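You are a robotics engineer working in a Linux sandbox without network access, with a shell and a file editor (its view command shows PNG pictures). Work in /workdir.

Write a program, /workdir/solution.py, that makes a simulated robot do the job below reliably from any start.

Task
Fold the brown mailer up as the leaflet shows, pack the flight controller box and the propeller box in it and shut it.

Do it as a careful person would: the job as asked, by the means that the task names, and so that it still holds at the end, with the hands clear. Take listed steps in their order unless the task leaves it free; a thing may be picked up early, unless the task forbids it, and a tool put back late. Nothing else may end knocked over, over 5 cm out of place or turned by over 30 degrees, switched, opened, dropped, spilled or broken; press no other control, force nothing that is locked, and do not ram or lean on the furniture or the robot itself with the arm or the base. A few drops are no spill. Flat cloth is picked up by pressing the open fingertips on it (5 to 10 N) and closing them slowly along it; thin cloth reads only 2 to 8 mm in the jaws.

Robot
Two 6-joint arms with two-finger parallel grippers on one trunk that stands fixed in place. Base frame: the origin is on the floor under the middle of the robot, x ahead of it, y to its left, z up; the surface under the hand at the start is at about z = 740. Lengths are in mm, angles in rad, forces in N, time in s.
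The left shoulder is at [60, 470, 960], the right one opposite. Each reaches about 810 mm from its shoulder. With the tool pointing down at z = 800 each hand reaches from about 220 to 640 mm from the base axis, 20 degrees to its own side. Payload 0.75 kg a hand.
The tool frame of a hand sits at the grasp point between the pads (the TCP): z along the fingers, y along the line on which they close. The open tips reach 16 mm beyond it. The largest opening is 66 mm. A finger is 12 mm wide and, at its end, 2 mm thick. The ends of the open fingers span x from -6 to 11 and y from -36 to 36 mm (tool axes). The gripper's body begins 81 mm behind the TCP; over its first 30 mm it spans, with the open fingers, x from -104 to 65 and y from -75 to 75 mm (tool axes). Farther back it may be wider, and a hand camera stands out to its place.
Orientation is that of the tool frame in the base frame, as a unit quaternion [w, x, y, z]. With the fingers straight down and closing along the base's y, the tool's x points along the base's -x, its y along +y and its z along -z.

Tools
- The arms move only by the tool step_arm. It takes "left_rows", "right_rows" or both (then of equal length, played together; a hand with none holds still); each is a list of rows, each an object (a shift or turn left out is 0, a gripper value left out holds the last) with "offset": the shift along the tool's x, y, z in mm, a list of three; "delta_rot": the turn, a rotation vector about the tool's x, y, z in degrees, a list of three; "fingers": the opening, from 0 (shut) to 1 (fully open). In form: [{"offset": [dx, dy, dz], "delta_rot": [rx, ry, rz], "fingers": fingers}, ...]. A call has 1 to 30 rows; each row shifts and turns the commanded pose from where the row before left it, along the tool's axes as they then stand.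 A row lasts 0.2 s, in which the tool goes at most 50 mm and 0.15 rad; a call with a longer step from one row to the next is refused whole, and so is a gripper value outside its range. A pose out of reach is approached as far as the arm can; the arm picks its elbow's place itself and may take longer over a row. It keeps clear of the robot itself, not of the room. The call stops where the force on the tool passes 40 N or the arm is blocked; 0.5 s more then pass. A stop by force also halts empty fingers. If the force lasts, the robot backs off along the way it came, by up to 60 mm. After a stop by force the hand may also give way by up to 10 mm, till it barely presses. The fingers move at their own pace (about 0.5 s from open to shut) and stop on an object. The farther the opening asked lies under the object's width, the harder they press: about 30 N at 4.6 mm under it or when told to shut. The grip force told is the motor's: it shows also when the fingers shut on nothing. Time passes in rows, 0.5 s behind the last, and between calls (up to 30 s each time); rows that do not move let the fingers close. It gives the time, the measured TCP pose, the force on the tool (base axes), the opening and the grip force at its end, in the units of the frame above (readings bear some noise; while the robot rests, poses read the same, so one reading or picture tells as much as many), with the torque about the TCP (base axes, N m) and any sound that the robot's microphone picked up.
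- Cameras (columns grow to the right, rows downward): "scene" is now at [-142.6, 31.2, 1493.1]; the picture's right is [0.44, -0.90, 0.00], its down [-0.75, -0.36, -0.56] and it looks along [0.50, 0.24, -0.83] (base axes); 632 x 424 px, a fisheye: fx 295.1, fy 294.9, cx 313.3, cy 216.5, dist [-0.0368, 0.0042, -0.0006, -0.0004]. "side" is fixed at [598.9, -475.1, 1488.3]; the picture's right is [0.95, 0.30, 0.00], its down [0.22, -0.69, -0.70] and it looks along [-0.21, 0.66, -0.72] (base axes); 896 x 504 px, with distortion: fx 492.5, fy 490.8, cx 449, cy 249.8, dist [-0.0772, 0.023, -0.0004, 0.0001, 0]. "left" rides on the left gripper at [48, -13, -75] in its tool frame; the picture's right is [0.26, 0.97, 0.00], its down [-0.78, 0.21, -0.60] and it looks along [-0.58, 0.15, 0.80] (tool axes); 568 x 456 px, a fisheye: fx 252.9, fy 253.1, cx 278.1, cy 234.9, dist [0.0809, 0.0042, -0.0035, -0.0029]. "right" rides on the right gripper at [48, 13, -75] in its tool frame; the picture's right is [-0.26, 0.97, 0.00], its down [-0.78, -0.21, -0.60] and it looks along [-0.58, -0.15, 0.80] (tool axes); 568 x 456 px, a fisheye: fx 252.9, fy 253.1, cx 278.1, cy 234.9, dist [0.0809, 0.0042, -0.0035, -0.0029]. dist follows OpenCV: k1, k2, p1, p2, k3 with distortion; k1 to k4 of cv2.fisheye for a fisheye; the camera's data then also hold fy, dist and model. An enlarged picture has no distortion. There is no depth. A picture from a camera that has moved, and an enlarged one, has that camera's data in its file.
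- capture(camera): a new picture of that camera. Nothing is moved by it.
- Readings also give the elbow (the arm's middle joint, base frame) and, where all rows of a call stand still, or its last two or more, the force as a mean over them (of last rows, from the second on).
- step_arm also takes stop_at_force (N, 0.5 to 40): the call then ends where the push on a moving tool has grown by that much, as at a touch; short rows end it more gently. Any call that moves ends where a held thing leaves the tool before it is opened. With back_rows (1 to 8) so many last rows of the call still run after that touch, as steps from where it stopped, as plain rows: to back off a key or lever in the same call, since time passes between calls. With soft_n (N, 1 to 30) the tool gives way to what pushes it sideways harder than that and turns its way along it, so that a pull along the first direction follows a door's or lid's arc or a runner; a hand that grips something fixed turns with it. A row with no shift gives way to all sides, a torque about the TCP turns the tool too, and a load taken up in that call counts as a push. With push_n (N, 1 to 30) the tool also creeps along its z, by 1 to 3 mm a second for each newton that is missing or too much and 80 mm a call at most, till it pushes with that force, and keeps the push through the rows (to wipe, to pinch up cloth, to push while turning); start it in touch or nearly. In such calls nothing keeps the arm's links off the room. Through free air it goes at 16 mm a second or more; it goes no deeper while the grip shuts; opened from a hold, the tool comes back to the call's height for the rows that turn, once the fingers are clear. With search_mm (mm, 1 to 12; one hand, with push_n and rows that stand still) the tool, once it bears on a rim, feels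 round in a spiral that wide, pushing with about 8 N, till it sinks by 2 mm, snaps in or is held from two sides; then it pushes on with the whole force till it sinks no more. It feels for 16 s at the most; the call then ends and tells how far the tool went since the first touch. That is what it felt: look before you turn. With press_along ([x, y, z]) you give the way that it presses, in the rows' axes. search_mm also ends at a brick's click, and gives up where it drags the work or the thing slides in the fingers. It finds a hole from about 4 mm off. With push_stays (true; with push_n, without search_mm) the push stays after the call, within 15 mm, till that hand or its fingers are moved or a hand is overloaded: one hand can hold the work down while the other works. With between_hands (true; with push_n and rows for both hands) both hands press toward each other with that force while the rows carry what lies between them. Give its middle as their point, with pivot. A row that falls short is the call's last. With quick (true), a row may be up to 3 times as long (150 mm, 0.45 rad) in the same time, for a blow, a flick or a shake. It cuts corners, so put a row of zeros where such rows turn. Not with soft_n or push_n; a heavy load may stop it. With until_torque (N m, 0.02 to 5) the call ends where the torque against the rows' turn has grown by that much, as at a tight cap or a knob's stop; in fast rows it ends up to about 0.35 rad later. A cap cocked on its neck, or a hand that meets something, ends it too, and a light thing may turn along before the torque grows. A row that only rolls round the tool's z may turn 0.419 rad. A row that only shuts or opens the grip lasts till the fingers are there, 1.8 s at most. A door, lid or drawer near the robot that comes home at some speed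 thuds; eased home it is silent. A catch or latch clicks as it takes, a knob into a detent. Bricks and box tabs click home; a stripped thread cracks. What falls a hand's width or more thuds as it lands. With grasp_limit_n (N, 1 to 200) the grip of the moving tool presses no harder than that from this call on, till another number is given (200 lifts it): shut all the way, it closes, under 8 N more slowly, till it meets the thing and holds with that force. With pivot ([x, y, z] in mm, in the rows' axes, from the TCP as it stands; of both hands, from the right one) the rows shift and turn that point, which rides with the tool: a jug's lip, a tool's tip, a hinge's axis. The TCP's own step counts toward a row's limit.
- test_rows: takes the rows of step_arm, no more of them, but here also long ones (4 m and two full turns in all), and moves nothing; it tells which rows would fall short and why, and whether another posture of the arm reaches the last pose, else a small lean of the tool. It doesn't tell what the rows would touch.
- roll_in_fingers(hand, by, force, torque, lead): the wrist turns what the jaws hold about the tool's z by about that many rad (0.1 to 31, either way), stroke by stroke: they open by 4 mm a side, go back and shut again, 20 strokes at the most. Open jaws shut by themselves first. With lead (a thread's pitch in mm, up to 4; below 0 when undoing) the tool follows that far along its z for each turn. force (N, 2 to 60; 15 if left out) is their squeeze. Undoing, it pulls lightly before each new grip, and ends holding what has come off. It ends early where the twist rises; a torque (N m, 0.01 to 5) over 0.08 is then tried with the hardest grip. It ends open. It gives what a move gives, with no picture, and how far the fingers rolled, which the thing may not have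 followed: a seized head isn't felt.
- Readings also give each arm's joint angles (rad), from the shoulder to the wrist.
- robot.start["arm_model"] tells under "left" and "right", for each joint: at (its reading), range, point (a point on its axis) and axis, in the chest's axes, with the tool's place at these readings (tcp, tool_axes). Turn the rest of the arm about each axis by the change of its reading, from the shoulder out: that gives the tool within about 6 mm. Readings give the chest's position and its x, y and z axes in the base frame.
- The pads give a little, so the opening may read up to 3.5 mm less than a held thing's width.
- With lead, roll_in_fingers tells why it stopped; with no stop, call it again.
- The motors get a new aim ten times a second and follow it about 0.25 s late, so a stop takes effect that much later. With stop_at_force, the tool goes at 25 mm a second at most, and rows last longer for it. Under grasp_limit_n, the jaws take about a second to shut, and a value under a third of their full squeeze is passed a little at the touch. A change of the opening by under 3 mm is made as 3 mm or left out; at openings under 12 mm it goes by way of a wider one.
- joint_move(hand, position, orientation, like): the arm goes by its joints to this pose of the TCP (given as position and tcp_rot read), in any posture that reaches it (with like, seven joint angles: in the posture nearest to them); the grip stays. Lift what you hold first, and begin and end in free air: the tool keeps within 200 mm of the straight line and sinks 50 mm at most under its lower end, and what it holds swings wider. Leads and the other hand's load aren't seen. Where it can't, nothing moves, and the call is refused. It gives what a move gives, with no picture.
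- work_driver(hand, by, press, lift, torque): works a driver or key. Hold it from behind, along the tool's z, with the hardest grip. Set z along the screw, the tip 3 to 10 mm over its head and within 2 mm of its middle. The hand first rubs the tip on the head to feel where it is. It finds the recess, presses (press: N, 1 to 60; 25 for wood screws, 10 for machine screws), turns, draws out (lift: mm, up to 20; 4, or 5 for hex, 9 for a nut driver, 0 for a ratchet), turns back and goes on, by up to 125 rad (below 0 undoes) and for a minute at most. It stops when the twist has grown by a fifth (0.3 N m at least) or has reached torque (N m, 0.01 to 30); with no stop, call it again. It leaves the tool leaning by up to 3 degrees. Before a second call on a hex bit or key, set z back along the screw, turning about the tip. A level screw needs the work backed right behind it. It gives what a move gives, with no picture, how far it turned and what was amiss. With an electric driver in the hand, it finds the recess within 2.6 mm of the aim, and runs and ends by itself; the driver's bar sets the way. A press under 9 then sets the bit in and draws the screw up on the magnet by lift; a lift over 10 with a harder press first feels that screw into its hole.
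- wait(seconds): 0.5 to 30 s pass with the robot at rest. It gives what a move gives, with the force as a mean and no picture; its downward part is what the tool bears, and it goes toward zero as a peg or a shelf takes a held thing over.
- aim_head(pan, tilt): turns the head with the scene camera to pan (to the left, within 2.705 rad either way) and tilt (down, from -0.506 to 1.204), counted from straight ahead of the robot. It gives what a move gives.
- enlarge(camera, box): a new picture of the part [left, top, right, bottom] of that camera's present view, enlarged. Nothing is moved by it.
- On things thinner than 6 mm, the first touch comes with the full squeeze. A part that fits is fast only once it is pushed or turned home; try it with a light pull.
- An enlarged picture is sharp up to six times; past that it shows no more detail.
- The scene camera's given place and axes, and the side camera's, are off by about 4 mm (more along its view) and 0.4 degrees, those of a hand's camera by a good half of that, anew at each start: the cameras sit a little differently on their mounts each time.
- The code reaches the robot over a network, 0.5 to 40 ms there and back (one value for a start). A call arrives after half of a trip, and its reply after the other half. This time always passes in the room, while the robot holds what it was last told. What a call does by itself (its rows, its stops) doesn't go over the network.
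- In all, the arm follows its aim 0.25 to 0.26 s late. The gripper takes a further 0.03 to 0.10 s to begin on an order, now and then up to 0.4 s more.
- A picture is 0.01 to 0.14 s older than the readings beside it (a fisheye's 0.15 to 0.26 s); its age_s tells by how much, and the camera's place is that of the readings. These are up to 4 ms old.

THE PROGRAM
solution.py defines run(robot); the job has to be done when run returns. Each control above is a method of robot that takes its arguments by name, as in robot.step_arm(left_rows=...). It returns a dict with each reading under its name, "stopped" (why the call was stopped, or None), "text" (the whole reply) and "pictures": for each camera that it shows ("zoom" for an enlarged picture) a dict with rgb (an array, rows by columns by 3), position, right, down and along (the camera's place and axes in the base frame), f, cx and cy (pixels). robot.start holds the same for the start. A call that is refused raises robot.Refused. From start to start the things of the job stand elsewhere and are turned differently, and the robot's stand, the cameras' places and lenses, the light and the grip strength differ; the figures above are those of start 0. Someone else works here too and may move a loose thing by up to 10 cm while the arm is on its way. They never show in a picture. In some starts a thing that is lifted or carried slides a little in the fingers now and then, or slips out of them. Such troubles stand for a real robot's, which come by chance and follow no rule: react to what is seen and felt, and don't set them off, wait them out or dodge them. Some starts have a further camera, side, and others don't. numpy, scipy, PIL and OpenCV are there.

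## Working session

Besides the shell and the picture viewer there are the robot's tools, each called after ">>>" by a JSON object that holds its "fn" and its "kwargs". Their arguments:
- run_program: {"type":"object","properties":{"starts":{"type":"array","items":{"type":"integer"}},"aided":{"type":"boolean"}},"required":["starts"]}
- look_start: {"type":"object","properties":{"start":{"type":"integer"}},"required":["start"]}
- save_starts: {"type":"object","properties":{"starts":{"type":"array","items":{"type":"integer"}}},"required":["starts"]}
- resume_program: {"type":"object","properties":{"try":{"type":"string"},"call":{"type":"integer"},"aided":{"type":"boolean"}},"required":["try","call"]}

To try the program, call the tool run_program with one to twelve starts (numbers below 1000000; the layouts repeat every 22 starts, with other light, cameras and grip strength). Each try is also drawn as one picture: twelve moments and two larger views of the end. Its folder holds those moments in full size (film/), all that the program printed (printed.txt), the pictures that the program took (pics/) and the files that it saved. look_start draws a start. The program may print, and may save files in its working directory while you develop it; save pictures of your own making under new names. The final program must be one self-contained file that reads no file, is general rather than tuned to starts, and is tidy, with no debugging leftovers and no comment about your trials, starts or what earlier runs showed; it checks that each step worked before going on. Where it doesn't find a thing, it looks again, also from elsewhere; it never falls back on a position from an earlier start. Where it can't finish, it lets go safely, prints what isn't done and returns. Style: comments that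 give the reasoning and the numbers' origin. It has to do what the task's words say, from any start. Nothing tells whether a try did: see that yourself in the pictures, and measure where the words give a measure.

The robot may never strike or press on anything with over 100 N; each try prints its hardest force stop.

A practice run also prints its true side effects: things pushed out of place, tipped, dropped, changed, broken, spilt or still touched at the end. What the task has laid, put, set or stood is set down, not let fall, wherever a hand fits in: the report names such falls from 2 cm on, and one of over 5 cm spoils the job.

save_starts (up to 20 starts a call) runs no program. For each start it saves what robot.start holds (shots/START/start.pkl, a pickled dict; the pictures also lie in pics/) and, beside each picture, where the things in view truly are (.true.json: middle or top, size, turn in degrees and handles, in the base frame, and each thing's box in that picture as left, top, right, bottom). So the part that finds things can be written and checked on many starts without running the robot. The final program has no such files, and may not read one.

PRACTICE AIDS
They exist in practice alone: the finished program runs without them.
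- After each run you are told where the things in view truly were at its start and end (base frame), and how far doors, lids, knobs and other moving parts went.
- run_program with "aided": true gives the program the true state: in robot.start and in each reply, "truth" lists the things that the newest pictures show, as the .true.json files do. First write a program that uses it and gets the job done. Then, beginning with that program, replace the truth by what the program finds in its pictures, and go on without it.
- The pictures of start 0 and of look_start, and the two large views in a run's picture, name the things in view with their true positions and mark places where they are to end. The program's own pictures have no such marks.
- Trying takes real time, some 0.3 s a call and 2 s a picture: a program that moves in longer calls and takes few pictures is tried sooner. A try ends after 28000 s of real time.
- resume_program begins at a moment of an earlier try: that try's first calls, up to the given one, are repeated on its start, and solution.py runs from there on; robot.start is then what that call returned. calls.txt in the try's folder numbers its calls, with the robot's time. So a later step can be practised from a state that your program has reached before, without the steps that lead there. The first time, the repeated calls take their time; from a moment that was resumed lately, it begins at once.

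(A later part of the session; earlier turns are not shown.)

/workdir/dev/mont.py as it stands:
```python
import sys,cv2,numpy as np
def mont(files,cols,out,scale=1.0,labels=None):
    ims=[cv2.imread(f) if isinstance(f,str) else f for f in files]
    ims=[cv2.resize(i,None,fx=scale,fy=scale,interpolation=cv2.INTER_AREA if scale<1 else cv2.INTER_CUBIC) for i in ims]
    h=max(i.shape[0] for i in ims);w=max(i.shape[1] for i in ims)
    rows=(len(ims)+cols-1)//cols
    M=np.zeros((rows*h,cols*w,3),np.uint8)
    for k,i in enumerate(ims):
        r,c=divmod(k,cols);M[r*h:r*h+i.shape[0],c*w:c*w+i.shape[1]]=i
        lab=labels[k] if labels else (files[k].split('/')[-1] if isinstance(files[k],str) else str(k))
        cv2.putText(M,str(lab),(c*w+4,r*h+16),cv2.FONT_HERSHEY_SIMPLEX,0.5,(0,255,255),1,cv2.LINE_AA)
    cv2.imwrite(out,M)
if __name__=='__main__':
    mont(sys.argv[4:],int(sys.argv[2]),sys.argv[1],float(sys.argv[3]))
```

View /workdir/view/a.png

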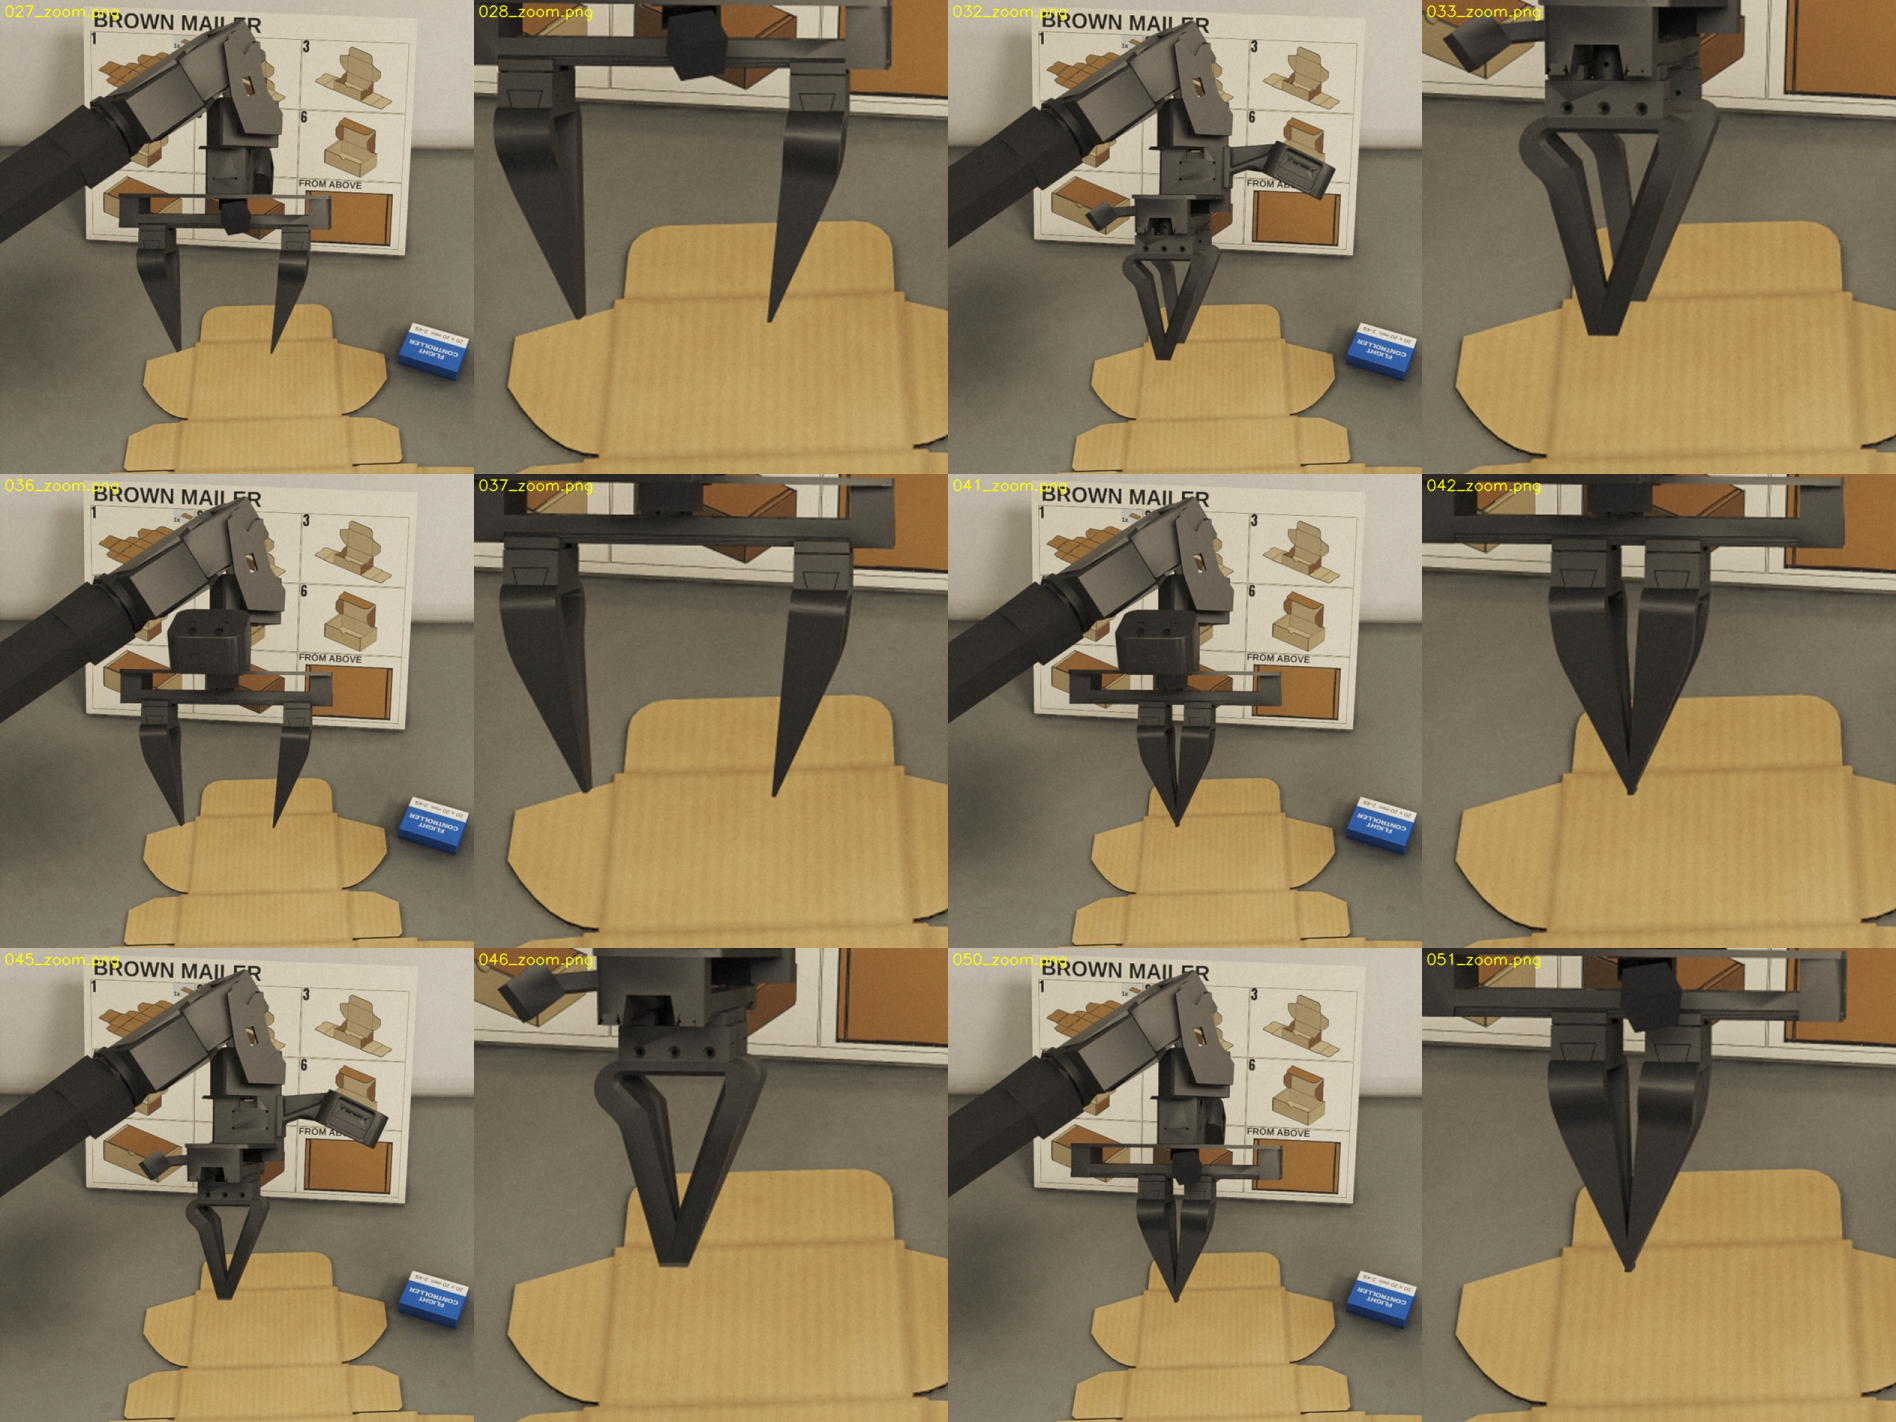

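```bash
cd /workdir
cat > dev/lib.py <<'E'
import numpy as np, cv2, pickle
from scipy.spatial.transform import Rotation as Rot
np.set_printoptions(precision=1,suppress=True,linewidth=200)
A=np.array
def q2R(q): return Rot.from_quat([q[1],q[2],q[3],q[0]]).as_matrix()
def R2q(R):
    q=Rot.from_matrix(R).as_quat(); return [q[3],q[0],q[1],q[2]]
def RX(a): return Rot.from_euler('x',a,degrees=True).as_matrix()
def RY(a): return Rot.from_euler('y',a,degrees=True).as_matrix()
def RZ(a): return Rot.from_euler('z',a,degrees=True).as_matrix()
DOWN=np.diag([-1.,1,-1])
def project(p,X):
    d=np.asarray(X,float)-p['position']
    x,y,z=d@p['right'],d@p['down'],d@p['along']
    fy=p.get('fy',p['f'])
    if p.get('model')=='fisheye':
        r=np.hypot(x,y);th=np.arctan2(r,z);k=p['dist'];t2=th*th
        s=th*(1+t2*(k[0]+t2*(k[1]+t2*(k[2]+t2*k[3]))))/np.maximum(r,1e-9)
        u,v=x*s,y*s
    else:
        z=np.maximum(z,1e-3);u,v=x/z,y/z
        if 'dist' in p:
            k1,k2,p1,p2,k3=p['dist'];r2=u*u+v*v;g=1+r2*(k1+r2*(k2+r2*k3))
            u,v=u*g+2*p1*u*v+p2*(r2+2*u*u),v*g+p1*(r2+2*v*v)+2*p2*u*v
    return np.stack([p['cx']+p['f']*u,p['cy']+fy*v],-1)
HANDS=('left','right')
class Bot:
    """poses are of the fingertip point (16 mm beyond the TCP)"""
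    def __init__(s,robot,cmd=None):
        s.r=robot;s.last=robot.start
        s.cmd=cmd or {h:s.meas(h) for h in HANDS}
        s.cams=dict(robot.start.get('pictures',{}))
        s.M=(np.zeros(3),np.eye(3));s.log=[]
    def meas(s,h):
        R=q2R(s.last[h+'_tcp_rot']);return A(s.last[h+'_position'])+16*R[:,2],R
    def W(s,p,R=None):
        P=s.M[0]+s.M[1]@A(p,float)
        return P if R is None else (P,s.M[1]@R)
    def L(s,P): return s.M[1].T@(P-s.M[0])
    def go(s,left=None,right=None,speed=30,wspeed=8,quiet=False,**kw):
        """left/right: list of (p,R,fingers) in the mailer frame; waypoints of both hands are synchronised"""
        paths={h:w for h,w in zip(HANDS,(left,right)) if w}
        rows={h:[] for h in paths}
        for k in range(max(len(w) for w in paths.values())):
            seg={};n=1
            for h,w in paths.items():
                wp=w[min(k,len(w)-1)];P,R=s.W(wp[0],wp[1]);P0,R0=s.cmd[h]
                rv=Rot.from_matrix(R0.T@R).as_rotvec()
                n=max(n,np.ceil(np.linalg.norm(P-P0)/speed-1e-6),np.ceil(np.degrees(np.linalg.norm(rv))/wspeed-1e-6))
                seg[h]=(P0,R0,P,rv,wp[2] if len(wp)>2 else None);s.cmd[h]=(P,R)
            n=int(n)
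            for h,(P0,R0,P,rv,f) in seg.items():
                Rk=R0;tk=P0-16*R0[:,2]
                for i in range(1,n+1):
                    Rn=R0@Rot.from_rotvec(rv*i/n).as_matrix();tn=P0+(P-P0)*i/n-16*Rn[:,2]
                    row={'offset':(Rk.T@(tn-tk)).tolist(),'delta_rot':np.degrees(rv/n).tolist()}
                    if f is not None: row['fingers']=float(f)
                    rows[h].append(row);Rk,tk=Rn,tn
        n=len(next(iter(rows.values())))
        for i in range(0,n,30):
            s.last=s.r.step_arm(**{h+'_rows':rows[h][i:i+30] for h in rows},**kw)
            extra=[l for l in s.last['text'].split('\n') if not l.startswith(('time_s','left_','right_','chest','head pan','left joints','right joints'))]
            if s.last['stopped'] or extra: print('   !!',s.last['stopped'],extra)
        if not quiet:
            for h in paths: s.show(h)
        return s.last
    def show(s,h):
        P,R=s.meas(h);C,RC=s.cmd[h]
        print(f"  t{s.last['time_s']:.0f} {h[0]} at",s.L(P),'err',s.M[1].T@(P-C),'rot',np.degrees(Rot.from_matrix(R@RC.T).as_rotvec()).round(1),'F',s.M[1].T@A(s.last[h+'_contact_force']),'gap',s.last[h+'_finger_gap'])
    def jump(s,h,p,R):
        P,R=s.W(p,R)
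        s.last=s.r.joint_move(hand=h,position=(P-16*R[:,2]).tolist(),orientation=R2q(R));s.cmd[h]=(P,R);s.show(h)
    def cap(s,c):
        r=s.r.capture(camera=c);s.cams[c]=r['pictures'][c];s.truth(r);return r['pictures'][c]
    def zoom(s,c,p=(0,0,30),half=150,tag=''):
        cam=s.cams[c];P=s.W(p);u,v=project(cam,P);k=half*cam['f']/np.linalg.norm(P-cam['position'])
        H,W_=cam['rgb'].shape[:2];kx=k*(W_/H if c=='side' else 1)
        r=s.r.enlarge(camera=c,box=[int(max(0,u-kx)),int(max(0,v-k)),int(min(W_,u+kx)),int(min(H,v+k))]);s.truth(r,tag);return r['pictures']['zoom']
    def truth(s,r,tag=''):
        t=r.get('truth')
        if not t: return
        t=t['things'] if isinstance(t,dict) else t
        out=[]
        for x in t:
            n=x['name']
            if n=='brown mailer': s.true_m=x;out.insert(0,f"M{x['centre']} y{x['yaw']} t{x['tilt']}")
            elif 'now' in x and abs(x['now'])>0.9: out.append(''.join(w[0] for w in n.split()[2:]).upper()+f"={x['now']:.0f}")
        print(' T',tag,' '.join(out))
    def use_truth(s):
        a=s.true_m['yaw'];c=s.true_m['centre'];s.M=(A([c[0],c[1],740.]),RZ(a))
# tool orientation in the mailer frame: D0 = fingers down, closing along mailer x, hand camera toward the front (-y)
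D0=RZ(90)@DOWN
E
cat > dev/mk.sh <<'E'
#!/bin/bash
cd /workdir; cat dev/lib.py "$@" > solution.py; python3 -m py_compile solution.py && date
E
chmod +x dev/mk.sh
cat > dev/e1.py <<'E'
def run(robot):
    b=Bot(robot);b.truth(robot.start);b.use_truth()
    robot.aim_head(pan=0.05,tilt=0.95);b.cap('scene')
    RL=RY(-15)@D0   # leaning: points toward +x
    RR=RY(25)@D0
    b.go(left=[((-100,0,150),RL,0),((0,0,60),RL,0),((0,0,12),RL)],right=[((240,0,150),RR,1),((225,0,60),RR,1)])
    for z in (6,0,-4,-8,-12): b.go(left=[((0,0,z),RL)])
    b.zoom('side',(100,0,20),150)
    # lower finger (outer) is 33 mm along the closing line
    off=33*A([np.cos(np.radians(25)),0,-np.sin(np.radians(25))])
    f=lambda x,z,y=0:(A([x,y,z])-off,RR)
    for z in (15,8,2,-3,-7): b.go(right=[f(245,z)])
    b.zoom('side',(225,0,10),50)
    for x in (238,232,226,220,215,210): b.go(right=[f(x,-6)],speed=5)
    b.zoom('side',(225,0,10),50)
    for x,z in ((210,0),(209,6),(207,12),(205,20),(200,30),(190,40)):
        b.go(right=[f(x,z)],speed=5)
        b.zoom('side',(190,0,20),80)
    b.go(right=[f(260,80)],speed=10)
    b.zoom('side',(190,0,20),80)
    b.cap('right')
E
dev/mk.sh dev/e1.py
```

```text
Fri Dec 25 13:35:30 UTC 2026
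```

>>> {"fn": "run_program", "kwargs": {"starts": [0], "aided": true}}

```text
start 0: the program ran to its end; ended at 26 s after 37 calls; force stops 1, the hardest at 40 N; side effects: mailer is still touched; picture: runs/006_start0/film.png
truly, at the start (base frame, mm): brown mailer middle [330.0, 68.0, 741.0], turned -88.0 degrees; flight controller box middle [538.0, -115.0, 749.0], turned 69.0 degrees; brown mailer inside top [334.0, 69.0, 743.0], turned -88.0 degrees; propeller box middle [361.0, 431.0, 749.0], turned -167.0 degrees; brown mailer right front ear middle [248.0, -50.0, 741.0], turned to -0.0 degrees (shut 90.0, open 0.0); brown mailer left inner wall middle [321.0, 262.0, 741.0], turned to 0.0 degrees (shut 90.0, open 0.0); brown mailer right outer wall middle [335.0, -56.0, 741.0], turned to -0.0 degrees (shut 90.0, open 0.0); brown mailer left wall top middle [323.0, 228.0, 741.0], turned to 0.0 degrees (shut 90.0, open 0.0); brown mailer right wall top middle [336.0, -91.0, 741.0], turned to 0.0 degrees (shut 90.0, open 0.0); brown mailer left outer wall middle [324.0, 193.0, 741.0], turned to -0.0 degrees (shut 90.0, open 0.0); brown mailer left back ear middle [411.0, 187.0, 741.0], turned to 0.0 degrees (shut 90.0, open 0.0); brown mailer right inner wall middle [338.0, -126.0, 741.0], turned to 0.0 degrees (shut 90.0, open 0.0); brown mailer front wall middle [242.0, 65.0, 741.0], turned to -0.0 degrees (shut 90.0, open 0.0); brown mailer right back ear middle [421.0, -43.0, 741.0], turned to 0.0 degrees (shut 90.0, open 0.0); brown mailer left front ear middle [238.0, 179.0, 741.0], turned to -0.0 degrees (shut 90.0, open 0.0); brown mailer left lid wing middle [500.0, 181.0, 741.0], turned to 0.0 degrees (shut 90.0, open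 0.0)
truly, at the end (base frame, mm): brown mailer middle [332.0, 63.0, 741.0], turned -87.0 degrees; flight controller box middle [538.0, -115.0, 749.0], turned 69.0 degrees; brown mailer inside top [336.0, 63.0, 743.0], turned -87.0 degrees; propeller box middle [361.0, 431.0, 749.0], turned -167.0 degrees; brown mailer back wall middle [421.0, 67.0, 741.0], turned to 0.0 degrees (shut 90.0, open 0.0); brown mailer front wall middle [245.0, 59.0, 742.0], turned to 0.0 degrees (shut 90.0, open 0.0); brown mailer right inner wall middle [341.0, -131.0, 742.0], turned to -0.0 degrees (shut 90.0, open 0.0); brown mailer left outer wall middle [327.0, 188.0, 742.0], turned to 0.0 degrees (shut 90.0, open 0.0); small white pack middle [378.0, -243.0, 749.0], turned -86.0 degrees; small blue pack middle [298.0, -243.0, 749.0], turned -88.0 degrees; brown mailer right outer wall middle [338.0, -62.0, 742.0], turned to 0.3 degrees (shut 90.0, open 0.0); brown mailer right wall top middle [340.0, -97.0, 742.0], turned to -0.0 degrees (shut 90.0, open 0.0); brown mailer left back ear middle [414.0, 182.0, 742.0], turned to 0.0 degrees (shut 90.0, open 0.0); brown mailer left front ear middle [241.0, 174.0, 742.0], turned to 0.0 degrees (shut 90.0, open 0.0); brown mailer right back ear middle [424.0, -48.0, 742.0], turned to 0.0 degrees (shut 90.0, open 0.0); brown mailer right front ear middle [251.0, -56.0, 742.0], turned to 0.0 degrees (shut 90.0, open 0.0)
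truly, parts that move: brown mailer right front ear turns from 90 (shut) to 0 (open) degrees: -0 at the start, -0 to -0 on the way, 0 at the end; brown mailer left inner wall turns from 90 (shut) to 0 (open) degrees: 0 at the start, 0 to 0 on the way, 0 at the end; brown mailer right outer wall turns from 90 (shut) to 0 (open) degrees: -0 at the start, -0 to 0.3 on the way, 0.3 at the end; brown mailer left wall top turns from 90 (shut) to 0 (open) degrees: 0 at the start, 0 to 0 on the way, 0 at the end; brown mailer right wall top turns from 90 (shut) to 0 (open) degrees: 0 at the start, 0 to 0 on the way, -0 at the end; brown mailer left outer wall turns from 90 (shut) to 0 (open) degrees: -0 at the start, -0 to -0 on the way, 0 at the end; brown mailer left back ear turns from 90 (shut) to 0 (open) degrees: 0 at the start, 0 to 0 on the way, 0 at the end; brown mailer right inner wall turns from 90 (shut) to 0 (open) degrees: 0 at the start, 0 to 0 on the way, -0 at the end
[ 5.2 -0.5  6.7] rot [ 0.5  0.6 -0.5] F [ 15.5 -10.9  20.8] gap 65.9
  t14 r at [213.2   0.1  14.5] err [11.1  0.1  6.6] rot [ 0.3  1.  -1.1] F [ 21.5 -14.7  24.8] gap 65.9
   !! stopped in row 2 (right hand): the force on the tool passed its limit at 40 N (the readings are from after the stop); the commanded pose is now the measured one ['stops so far: 1, the hardest at 40 N', 'stopped in row 2 (right hand): the force on the tool passed its limit at 40 N (the readings are from after the stop); the commanded pose is now the measured one']
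  t15 r at [209.4   2.2  14.2] err [13.3  2.2  6.3] rot [ 0.2  1.  -1.4] F [-1.2  1.8  1.1] gap 65.9
   !! None ['stops so far: 1, the hardest at 40 N']
  t16 r at [207.4   1.   14.6] err [17.3  1.   6.7] rot [-0.1  1.1 -1.6] F [ 1.2 -1.3  1.1] gap 65.9
   !! None ['stops so far: 1, the hardest at 40 N']
  t17 r at [202.1   1.1  15.8] err [17.   1.1  7.9] rot [ 0.2  1.  -1.6] F [ 2.2 -3.   1.9] gap 65.9
   !! None ['stops so far: 1, the hardest at 40 N']
  t18 r at [197.5   2.3  15.8] err [17.4  2.3  7.9] rot [ 0.2  0.8 -1.6] F [ 3.3 -2.7  1.1] gap 65.9
 T  M[332.0, 63.0, 741.0] y-87.0 t0
   !! None ['stops so far: 1, the hardest at 40 N']
  t19 r at [199.1   0.9  15.1] err [19.   0.9  1.1] rot [-0.3  1.3 -1.7] F [ 0.6 -0.8 -1.6] gap 65.9
 T  M[332.0, 63.0, 741.0] y-87.0 t0
   !! None ['stops so far: 1, the hardest at 40 N']
  t20 r at [198.9  -0.4  17.1] err [19.8 -0.4 -2.8] rot [-0.7  1.8 -1.7] F [ 1.   0.2 -3.1] gap 65.9
 T  M[332.0, 63.0, 741.0] y-87.0 t0
   !! None ['stops so far: 1, the hardest at 40 N']
  t21 r at [197.2  -0.5  23.2] err [20.1 -0.5 -2.7] rot [-0.7  1.8 -1.7] F [ 0.4  1.  -3.1] gap 65.9
 T  M[332.0, 63.0, 741.0] y-87.0 t0
   !! None ['stops so far: 1, the hardest at 40 N']
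  t22 r at [195.7  -0.   30.7] err [20.6 -0.  -3.2] rot [-0.7  1.8 -1.7] F [-0.  -0.8 -2.9] gap 65.9
 T  M[332.0, 63.0, 741.0] y-87.0 t0
   !! None ['stops so far: 1, the hardest at 40 N']
  t23 r at [191.    0.1  41.9] err [20.9  0.1 -2. ] rot [-0.8  1.7 -1.6] F [ 0.7 -0.  -2.5] gap 65.9
 T  M[332.0, 63.0, 741.0] y-87.0 t0
   !! None ['stops so far: 1, the hardest at 40 N']
  t24 r at [181.2   0.7  50.4] err [21.1  0.7 -3.5] rot [-0.8  1.8 -1.6] F [ 0.9  0.1 -2.8] gap 65.9
 T  M[332.0, 63.0, 741.0] y-87.0 t0
   !! None ['stops so far: 1, the hardest at 40 N']
  t26 r at [243.1   1.2  96.2] err [13.   1.2  2.3] rot [ 0.   1.3 -1.7] F [-2.2  4.1 -2.1] gap 65.9
 T  M[332.0, 63.0, 741.0] y-87.0 t0
 T  M[332.0, 63.0, 741.0] y-87.0 t0
```

```bash
cd /workdir; cat > dev/v.sh <<'E'
#!/bin/bash
# montage of zoom pictures of the newest run: v.sh cols scale [first] [count]
cd /workdir; d=$(ls -dt runs/*/ | head -1); cd $d/pics
python3 /workdir/dev/mont.py /workdir/view/a.png $1 $2 $(ls *zoom.png | tail -n +${3:-1} | head -${4:-99}); echo $d; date
E
chmod +x dev/v.sh; dev/v.sh 3 0.6; cat $(ls -dt runs/*/ | head -1)/printed.txt
```

```text
runs/006_start0/
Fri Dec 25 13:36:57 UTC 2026
 T  M[330.0, 68.0, 741.0] y-88.0 t0
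 T  M[330.0, 68.0, 741.0] y-88.0 t0
  t5 l at [-2.3  2.8 15. ] err [-2.3  2.8  3. ] rot [ 0.4 -0.2  0.6] F [-1.4 -0.1  1.7] gap 0.0
  t5 r at [221.8   3.   66.6] err [-3.2  3.   6.6] rot [ 0.9 -0.3 -0.1] F [-0.7  0.9  2. ] gap 65.9
  t6 l at [-2.4  2.9  8.4] err [-2.4  2.9  2.4] rot [ 0.4 -0.2  0.6] F [-2.7 -1.8  1.7] gap 0.0
  t6 l at [-2.1  3.1  2.9] err [-2.1  3.1  2.9] rot [ 0.3 -0.2  0.6] F [-3.6 -2.   3.6] gap 0.0
  t7 l at [-1.1  3.5  2.6] err [-1.1  3.5  6.6] rot [ 0.2 -0.3  0.5] F [-7.4 -3.4 12.2] gap 0.0
  t8 l at [0.1 4.3 2.6] err [ 0.1  4.3 10.6] rot [-0.2 -0.5  0.5] F [-8.5 -4.2 16.5] gap 0.0
  t8 l at [2.2 5.4 2.5] err [ 2.2  5.4 14.5] rot [-0.5 -0.7  0.5] F [-10.3  -5.1  23.2] gap 0.0
 T  M[332.0, 64.0, 741.0] y-87.0 t0
  t10 r at [215.7  -1.5  33.4] err [ 0.6 -1.5  4.4] rot [ 0.5  0.4 -0.4] F [ 2.4 -3.4  2. ] gap 65.9
  t10 r at [215.1  -0.7  26.2] err [ 0.  -0.7  4.2] rot [ 0.5  0.3 -0.5] F [ 1.8 -1.8  2.6] gap 65.9
  t11 r at [214.4  -1.6  19.8] err [-0.7 -1.6  3.8] rot [ 0.5  0.3 -0.5] F [ 1.8 -2.1  3.3] gap 65.9
  t12 r at [213.6  -1.   15.3] err [-1.5 -1.   4.3] rot [ 0.5  0.3 -0.5] F [ 1.7 -1.6  2.5] gap 65.9
  t12 r at [213.3  -0.9  14.8] err [-1.7 -0.9  7.8] rot [ 0.8  0.2 -0.3] F [ 8.5 -6.1 14.2] gap 65.9
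 T  M[332.0, 63.0, 741.0] y-87.0 t0
  t13 r at [213.3  -0.5  14.7] err [ 5.2 -0.5  6.7] rot [ 0.5  0.6 -0.5] F [ 15.5 -10.9  20.8] gap 65.9
  t14 r at [213.2   0.1  14.5] err [11.1  0.1  6.6] rot [ 0.3  1.  -1.1] F [ 21.5 -14.7  24.8] gap 65.9
   !! stopped in row 2 (right hand): the force on the tool passed its limit at 40 N (the readings are from after the stop); the commanded pose is now the measured one ['stops so far: 1, the hardest at 40 N', 'stopped in row 2 (right hand): the force on the tool passed its limit at 40 N (the readings are from after the stop); the commanded pose is now the measured one']
  t15 r at [209.4   2.2  14.2] err [13.3  2.2  6.3] rot [ 0.2  1.  -1.4] F [-1.2  1.8  1.1] gap 65.9
   !! None ['stops so far: 1, the hardest at 40 N']
  t16 r at [207.4   1.   14.6] err [17.3  1.   6.7] rot [-0.1  1.1 -1.6] F [ 1.2 -1.3  1.1] gap 65.9
   !! None ['stops so far: 1, the hardest at 40 N']
  t17 r at [202.1   1.1  15.8] err [17.   1.1  7.9] rot [ 0.2  1.  -1.6] F [ 2.2 -3.   1.9] gap 65.9
   !! None ['stops so far: 1, the hardest at 40 N']
  t18 r at [197.5   2.3  15.8] err [17.4  2.3  7.9] rot [ 0.2  0.8 -1.6] F [ 3.3 -2.7  1.1] gap 65.9
 T  M[332.0, 63.0, 741.0] y-87.0 t0
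   !! None ['stops so far: 1, the hardest at 40 N']
  t19 r at [199.1   0.9  15.1] err [19.   0.9  1.1] rot [-0.3  1.3 -1.7] F [ 0.6 -0.8 -1.6] gap 65.9
 T  M[332.0, 63.0, 741.0] y-87.0 t0
   !! None ['stops so far: 1, the hardest at 40 N']
  t20 r at [198.9  -0.4  17.1] err [19.8 -0.4 -2.8] rot [-0.7  1.8 -1.7] F [ 1.   0.2 -3.1] gap 65.9
 T  M[332.0, 63.0, 741.0] y-87.0 t0
   !! None ['stops so far: 1, the hardest at 40 N']
  t21 r at [197.2  -0.5  23.2] err [20.1 -0.5 -2.7] rot [-0.7  1.8 -1.7] F [ 0.4  1.  -3.1] gap 65.9
 T  M[332.0, 63.0, 741.0] y-87.0 t0
   !! None ['stops so far: 1, the hardest at 40 N']
  t22 r at [195.7  -0.   30.7] err [20.6 -0.  -3.2] rot [-0.7  1.8 -1.7] F [-0.  -0.8 -2.9] gap 65.9
 T  M[332.0, 63.0, 741.0] y-87.0 t0
   !! None ['stops so far: 1, the hardest at 40 N']
  t23 r at [191.    0.1  41.9] err [20.9  0.1 -2. ] rot [-0.8  1.7 -1.6] F [ 0.7 -0.  -2.5] gap 65.9
 T  M[332.0, 63.0, 741.0] y-87.0 t0
   !! None ['stops so far: 1, the hardest at 40 N']
  t24 r at [181.2   0.7  50.4] err [21.1  0.7 -3.5] rot [-0.8  1.8 -1.6] F [ 0.9  0.1 -2.8] gap 65.9
 T  M[332.0, 63.0, 741.0] y-87.0 t0
   !! None ['stops so far: 1, the hardest at 40 N']
  t26 r at [243.1   1.2  96.2] err [13.   1.2  2.3] rot [ 0.   1.3 -1.7] F [-2.2  4.1 -2.1] gap 65.9
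 T  M[332.0, 63.0, 741.0] y-87.0 t0
 T  M[332.0, 63.0, 741.0] y-87.0 t0
```

View /workdir/view/a.png

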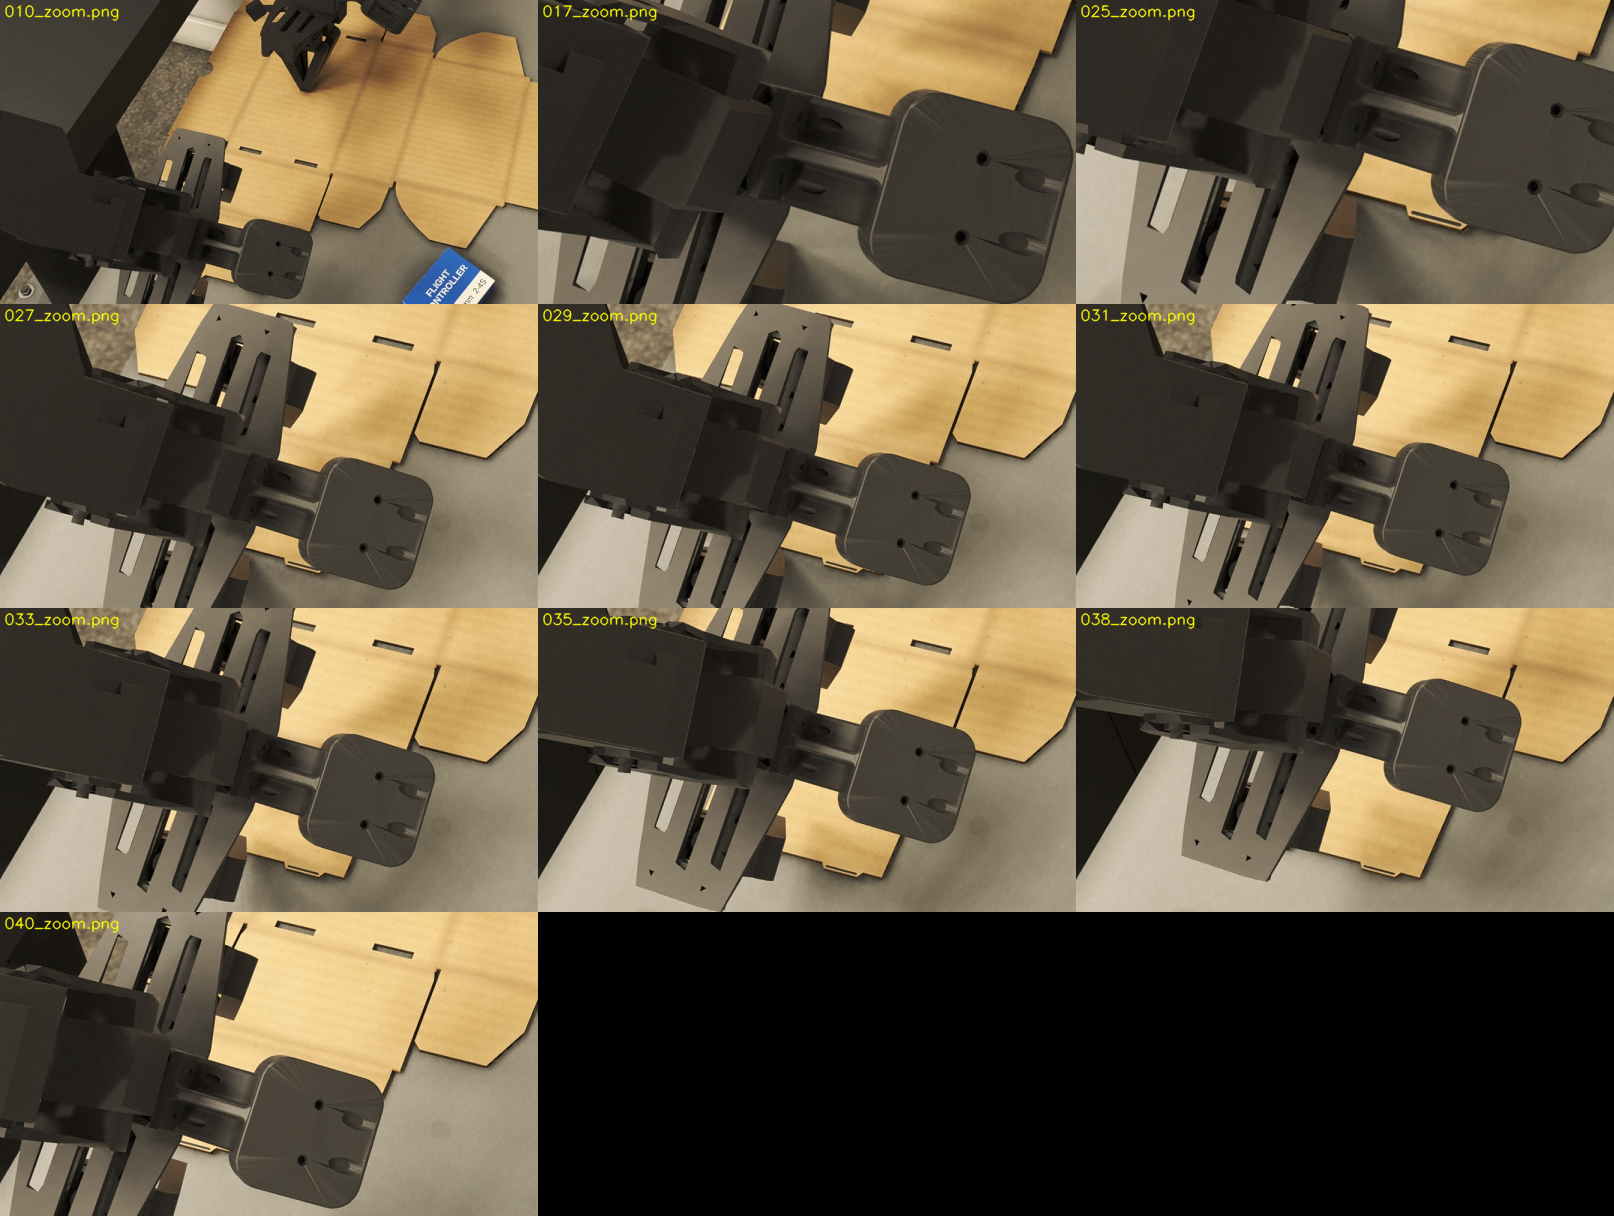

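```bash
cd /workdir; python3 - <<'E'
import re
s=open('dev/lib.py').read()
s=s.replace("A=np.array\n","""A=np.array
_log=open('log.txt','w')
def print(*a):
    _log.write(' '.join(str(x) for x in a)+'\\n');_log.flush()
""")
s=s.replace("'chest','head pan',","'stops so far','stopped in','chest','head pan',")
s=s.replace("            if s.last['stopped'] or extra: print('   !!',s.last['stopped'],extra)\n","""            if s.last['stopped'] or extra: print('   !!',s.last['stopped'],extra)
            if s.last['stopped'] and 'commanded pose is now the measured' in s.last['stopped']:
                for h in paths: s.cmd[h]=s.meas(h)
                break
""")
open('dev/lib.py','w').write(s)
E
cat > dev/v.sh <<'E'
#!/bin/bash
# montage of zoom pictures of the newest run: v.sh cols scale [first] [count]
cd /workdir; d=$(ls -dt runs/*/ | head -1); cd $d/pics
python3 /workdir/dev/mont.py /workdir/view/a.png $1 $2 $(ls *zoom.png | tail -n +${3:-1} | head -${4:-99}); echo $d; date; cat $(find /workdir/$d -name log.txt)
E
cat > dev/e1.py <<'E'
def run(robot):
    b=Bot(robot);b.truth(robot.start);b.use_truth()
    robot.aim_head(pan=-0.1,tilt=0.95);b.cap('scene')
    RL=RY(-15)@D0   # leaning: points toward +x
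    RR=RY(25)@D0
    b.go(left=[((-100,0,150),RL,0),((0,0,60),RL,0),((0,0,12),RL)],right=[((240,0,150),RR,1),((225,0,60),RR,1)])
    b.go(left=[((0,0,-6),RL)],speed=8)
    b.zoom('scene',(100,0,20),150);b.use_truth()
    off=33*A([np.cos(np.radians(25)),0,-np.sin(np.radians(25))])
    f=lambda x,z,y=0:(A([x,y,z])-off,RR)
    for z in (15,-2): b.go(right=[f(245,z)])
    b.zoom('scene',(225,0,10),50)
    for x in (238,232,226,220,215,210): b.go(right=[f(x,0)],speed=5)
    b.zoom('scene',(225,0,10),50)
    for x,z in ((210,3),(210,6),(209,12),(205,20),(200,30),(190,40)):
        b.go(right=[f(x,z)],speed=5)
        b.zoom('scene',(190,0,20),70)
    b.go(right=[f(260,80)],speed=10)
    b.zoom('scene',(190,0,20),70)
E
dev/mk.sh dev/e1.py
```

```text
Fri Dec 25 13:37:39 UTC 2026
```

>>> {"fn": "run_program", "kwargs": {"starts": [0], "aided": true}}

```text
start 0: the program ran to its end; ended at 21 s after 29 calls; force stops 0; side effects: mailer is still touched; picture: runs/007_start0/film.png
truly, at the start (base frame, mm): brown mailer middle [330.0, 68.0, 741.0], turned -88.0 degrees; flight controller box middle [538.0, -115.0, 749.0], turned 69.0 degrees; brown mailer inside top [334.0, 69.0, 743.0], turned -88.0 degrees; propeller box middle [361.0, 431.0, 749.0], turned -167.0 degrees; brown mailer right front ear middle [248.0, -50.0, 741.0], turned to -0.0 degrees (shut 90.0, open 0.0); brown mailer left inner wall middle [321.0, 262.0, 741.0], turned to 0.0 degrees (shut 90.0, open 0.0); brown mailer right outer wall middle [335.0, -56.0, 741.0], turned to -0.0 degrees (shut 90.0, open 0.0); brown mailer left wall top middle [323.0, 228.0, 741.0], turned to 0.0 degrees (shut 90.0, open 0.0); brown mailer right wall top middle [336.0, -91.0, 741.0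], turned to 0.0 degrees (shut 90.0, open 0.0); brown mailer left outer wall middle [324.0, 193.0, 741.0], turned to -0.0 degrees (shut 90.0, open 0.0); brown mailer left back ear middle [411.0, 187.0, 741.0], turned to 0.0 degrees (shut 90.0, open 0.0); brown mailer right inner wall middle [338.0, -126.0, 741.0], turned to 0.0 degrees (shut 90.0, open 0.0); brown mailer front wall middle [242.0, 65.0, 741.0], turned to -0.0 degrees (shut 90.0, open 0.0); brown mailer right back ear middle [421.0, -43.0, 741.0], turned to 0.0 degrees (shut 90.0, open 0.0); brown mailer left front ear middle [238.0, 179.0, 741.0], turned to -0.0 degrees (shut 90.0, open 0.0); brown mailer left lid wing middle [500.0, 181.0, 741.0], turned to 0.0 degrees (shut 90.0, open 0.0)
truly, at the end (base frame, mm): brown mailer middle [331.0, 67.0, 741.0], turned -87.0 degrees; flight controller box middle [538.0, -115.0, 749.0], turned 69.0 degrees; brown mailer inside top [335.0, 67.0, 743.0], turned -87.0 degrees; propeller box middle [361.0, 431.0, 749.0], turned -167.0 degrees; brown mailer back wall middle [419.0, 71.0, 741.0], turned to 0.0 degrees (shut 90.0, open 0.0); brown mailer front wall middle [243.0, 63.0, 741.0], turned to 0.0 degrees (shut 90.0, open 0.0); brown mailer right inner wall middle [339.0, -127.0, 742.0], turned to 0.0 degrees (shut 90.0, open 0.0); brown mailer left outer wall middle [325.0, 191.0, 741.0], turned to 0.0 degrees (shut 90.0, open 0.0); brown mailer right wall top middle [338.0, -93.0, 742.0], turned to -0.0 degrees (shut 90.0, open 0.0); small white pack middle [378.0, -243.0, 749.0], turned -86.0 degrees; brown mailer right outer wall middle [336.0, -58.0, 742.0], turned to 0.0 degrees (shut 90.0, open 0.0); small blue pack middle [298.0, -243.0, 749.0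], turned -88.0 degrees; brown mailer left back ear middle [412.0, 185.0, 741.0], turned to 0.0 degrees (shut 90.0, open 0.0); brown mailer left front ear middle [239.0, 177.0, 742.0], turned to 0.0 degrees (shut 90.0, open 0.0); brown mailer right back ear middle [422.0, -44.0, 741.0], turned to 0.0 degrees (shut 90.0, open 0.0); brown mailer right front ear middle [249.0, -52.0, 742.0], turned to 0.0 degrees (shut 90.0, open 0.0)
truly, parts that move: brown mailer right front ear turns from 90 (shut) to 0 (open) degrees: -0 at the start, -0 to -0 on the way, 0 at the end; brown mailer left inner wall turns from 90 (shut) to 0 (open) degrees: 0 at the start, 0 to 0 on the way, 0 at the end; brown mailer right outer wall turns from 90 (shut) to 0 (open) degrees: -0 at the start, -0 to -0 on the way, 0 at the end; brown mailer left wall top turns from 90 (shut) to 0 (open) degrees: 0 at the start, 0 to 0 on the way, 0 at the end; brown mailer right wall top turns from 90 (shut) to 0 (open) degrees: 0 at the start, 0 to 0 on the way, -0 at the end; brown mailer left outer wall turns from 90 (shut) to 0 (open) degrees: -0 at the start, -0 to -0 on the way, 0 at the end; brown mailer left back ear turns from 90 (shut) to 0 (open) degrees: 0 at the start, 0 to 0 on the way, 0 at the end; brown mailer right inner wall turns from 90 (shut) to 0 (open) degrees: 0 at the start, 0 to 0 on the way, 0 at the end
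```

```bash
cd /workdir; dev/v.sh 4 0.6
```

```text
runs/007_start0/
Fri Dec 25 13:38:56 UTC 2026
 T  M[330.0, 68.0, 741.0] y-88.0 t0
 T  M[330.0, 68.0, 741.0] y-88.0 t0
  t5 l at [-1.9  2.6 15.7] err [-1.9  2.6  3.7] rot [ 0.4 -0.2  0.6] F [-1.1  0.1  1.8] gap 0.0
  t5 r at [222.3   2.9  66.3] err [-2.7  2.9  6.3] rot [ 0.8 -0.1 -0.3] F [-0.5  0.7  2. ] gap 65.9
  t6 l at [-0.5  3.5  2.6] err [-0.5  3.5  8.6] rot [-0.1 -0.5  0.4] F [-6.8 -3.7 11.8] gap 0.0
 T  M[330.0, 67.0, 741.0] y-87.0 t0
  t7 r at [215.   -2.   31.6] err [-0.1 -2.   2.6] rot [ 0.4  0.5 -0.4] F [ 1.5 -2.3  1.5] gap 65.9
  t8 r at [214.5  -2.1  15. ] err [-0.6 -2.1  3. ] rot [ 0.4  0.3 -0.2] F [ 1.1 -3.7  2.1] gap 65.9
 T  M[330.0, 67.0, 741.0] y-87.0 t0
  t9 r at [207.7  -0.   16.5] err [-0.4 -0.   2.5] rot [ 0.5  0.1 -0.1] F [ 2.3 -3.3  1.4] gap 65.9
  t10 r at [201.5  -0.4  17.8] err [-0.6 -0.4  3.8] rot [0.5 0.  0.1] F [ 3.2 -2.3  1. ] gap 65.9
  t11 r at [196.3  -0.   17.2] err [ 0.2 -0.   3.2] rot [0.5 0.  0.1] F [ 3.4 -2.5  0.4] gap 65.9
  t12 r at [190.6  -0.5  16.9] err [ 0.5 -0.5  2.9] rot [0.4 0.  0.1] F [ 3.  -3.4  2. ] gap 65.9
  t12 r at [189.9   0.6  16.9] err [4.8 0.6 3. ] rot [ 0.2  0.4 -0.5] F [ 8.8 -5.1  5.4] gap 65.9
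  t13 r at [189.    2.   16.6] err [9.  2.  2.6] rot [-0.2  0.6 -0.8] F [11.8 -7.5  9.6] gap 65.9
 T  M[330.0, 67.0, 741.0] y-87.0 t0
  t14 r at [178.7  -1.9  19.3] err [-1.4 -1.9  2.4] rot [0.3 0.1 0.4] F [ 2.4 -2.4  2. ] gap 65.9
 T  M[330.0, 67.0, 741.0] y-87.0 t0
  t14 r at [179.3  -2.4  19.2] err [-0.8 -2.4 -0.7] rot [0.1 0.5 0.3] F [ 1.7 -2.4 -0.7] gap 65.9
 T  M[330.0, 67.0, 741.0] y-87.0 t0
  t15 r at [180.6  -3.8  18.8] err [ 1.5 -3.8 -7.2] rot [-0.4  0.9  0.1] F [-0.1 -1.  -2.5] gap 65.9
 T  M[331.0, 67.0, 741.0] y-87.0 t0
  t16 r at [177.5  -3.3  26.6] err [ 2.4 -3.3 -7.3] rot [-0.5  1.   0. ] F [ 0.3  0.3 -1.8] gap 65.9
 T  M[331.0, 67.0, 741.0] y-87.0 t0
  t18 r at [172.4  -3.6  36.4] err [ 2.3 -3.6 -7.5] rot [-0.5  1.   0. ] F [ 0.3 -0.3 -3.6] gap 65.9
 T  M[331.0, 67.0, 741.0] y-87.0 t0
  t19 r at [163.6  -4.4  44.9] err [ 3.5 -4.4 -9. ] rot [-0.5  1.1  0.1] F [ 0.   0.5 -2.5] gap 65.9
 T  M[331.0, 67.0, 741.0] y-87.0 t0
  t21 r at [225.2  -1.5  90.1] err [-4.9 -1.5 -3.8] rot [ 0.3  0.7 -0.2] F [-2.3  3.3 -1.4] gap 65.9
 T  M[331.0, 67.0, 741.0] y-87.0 t0
```

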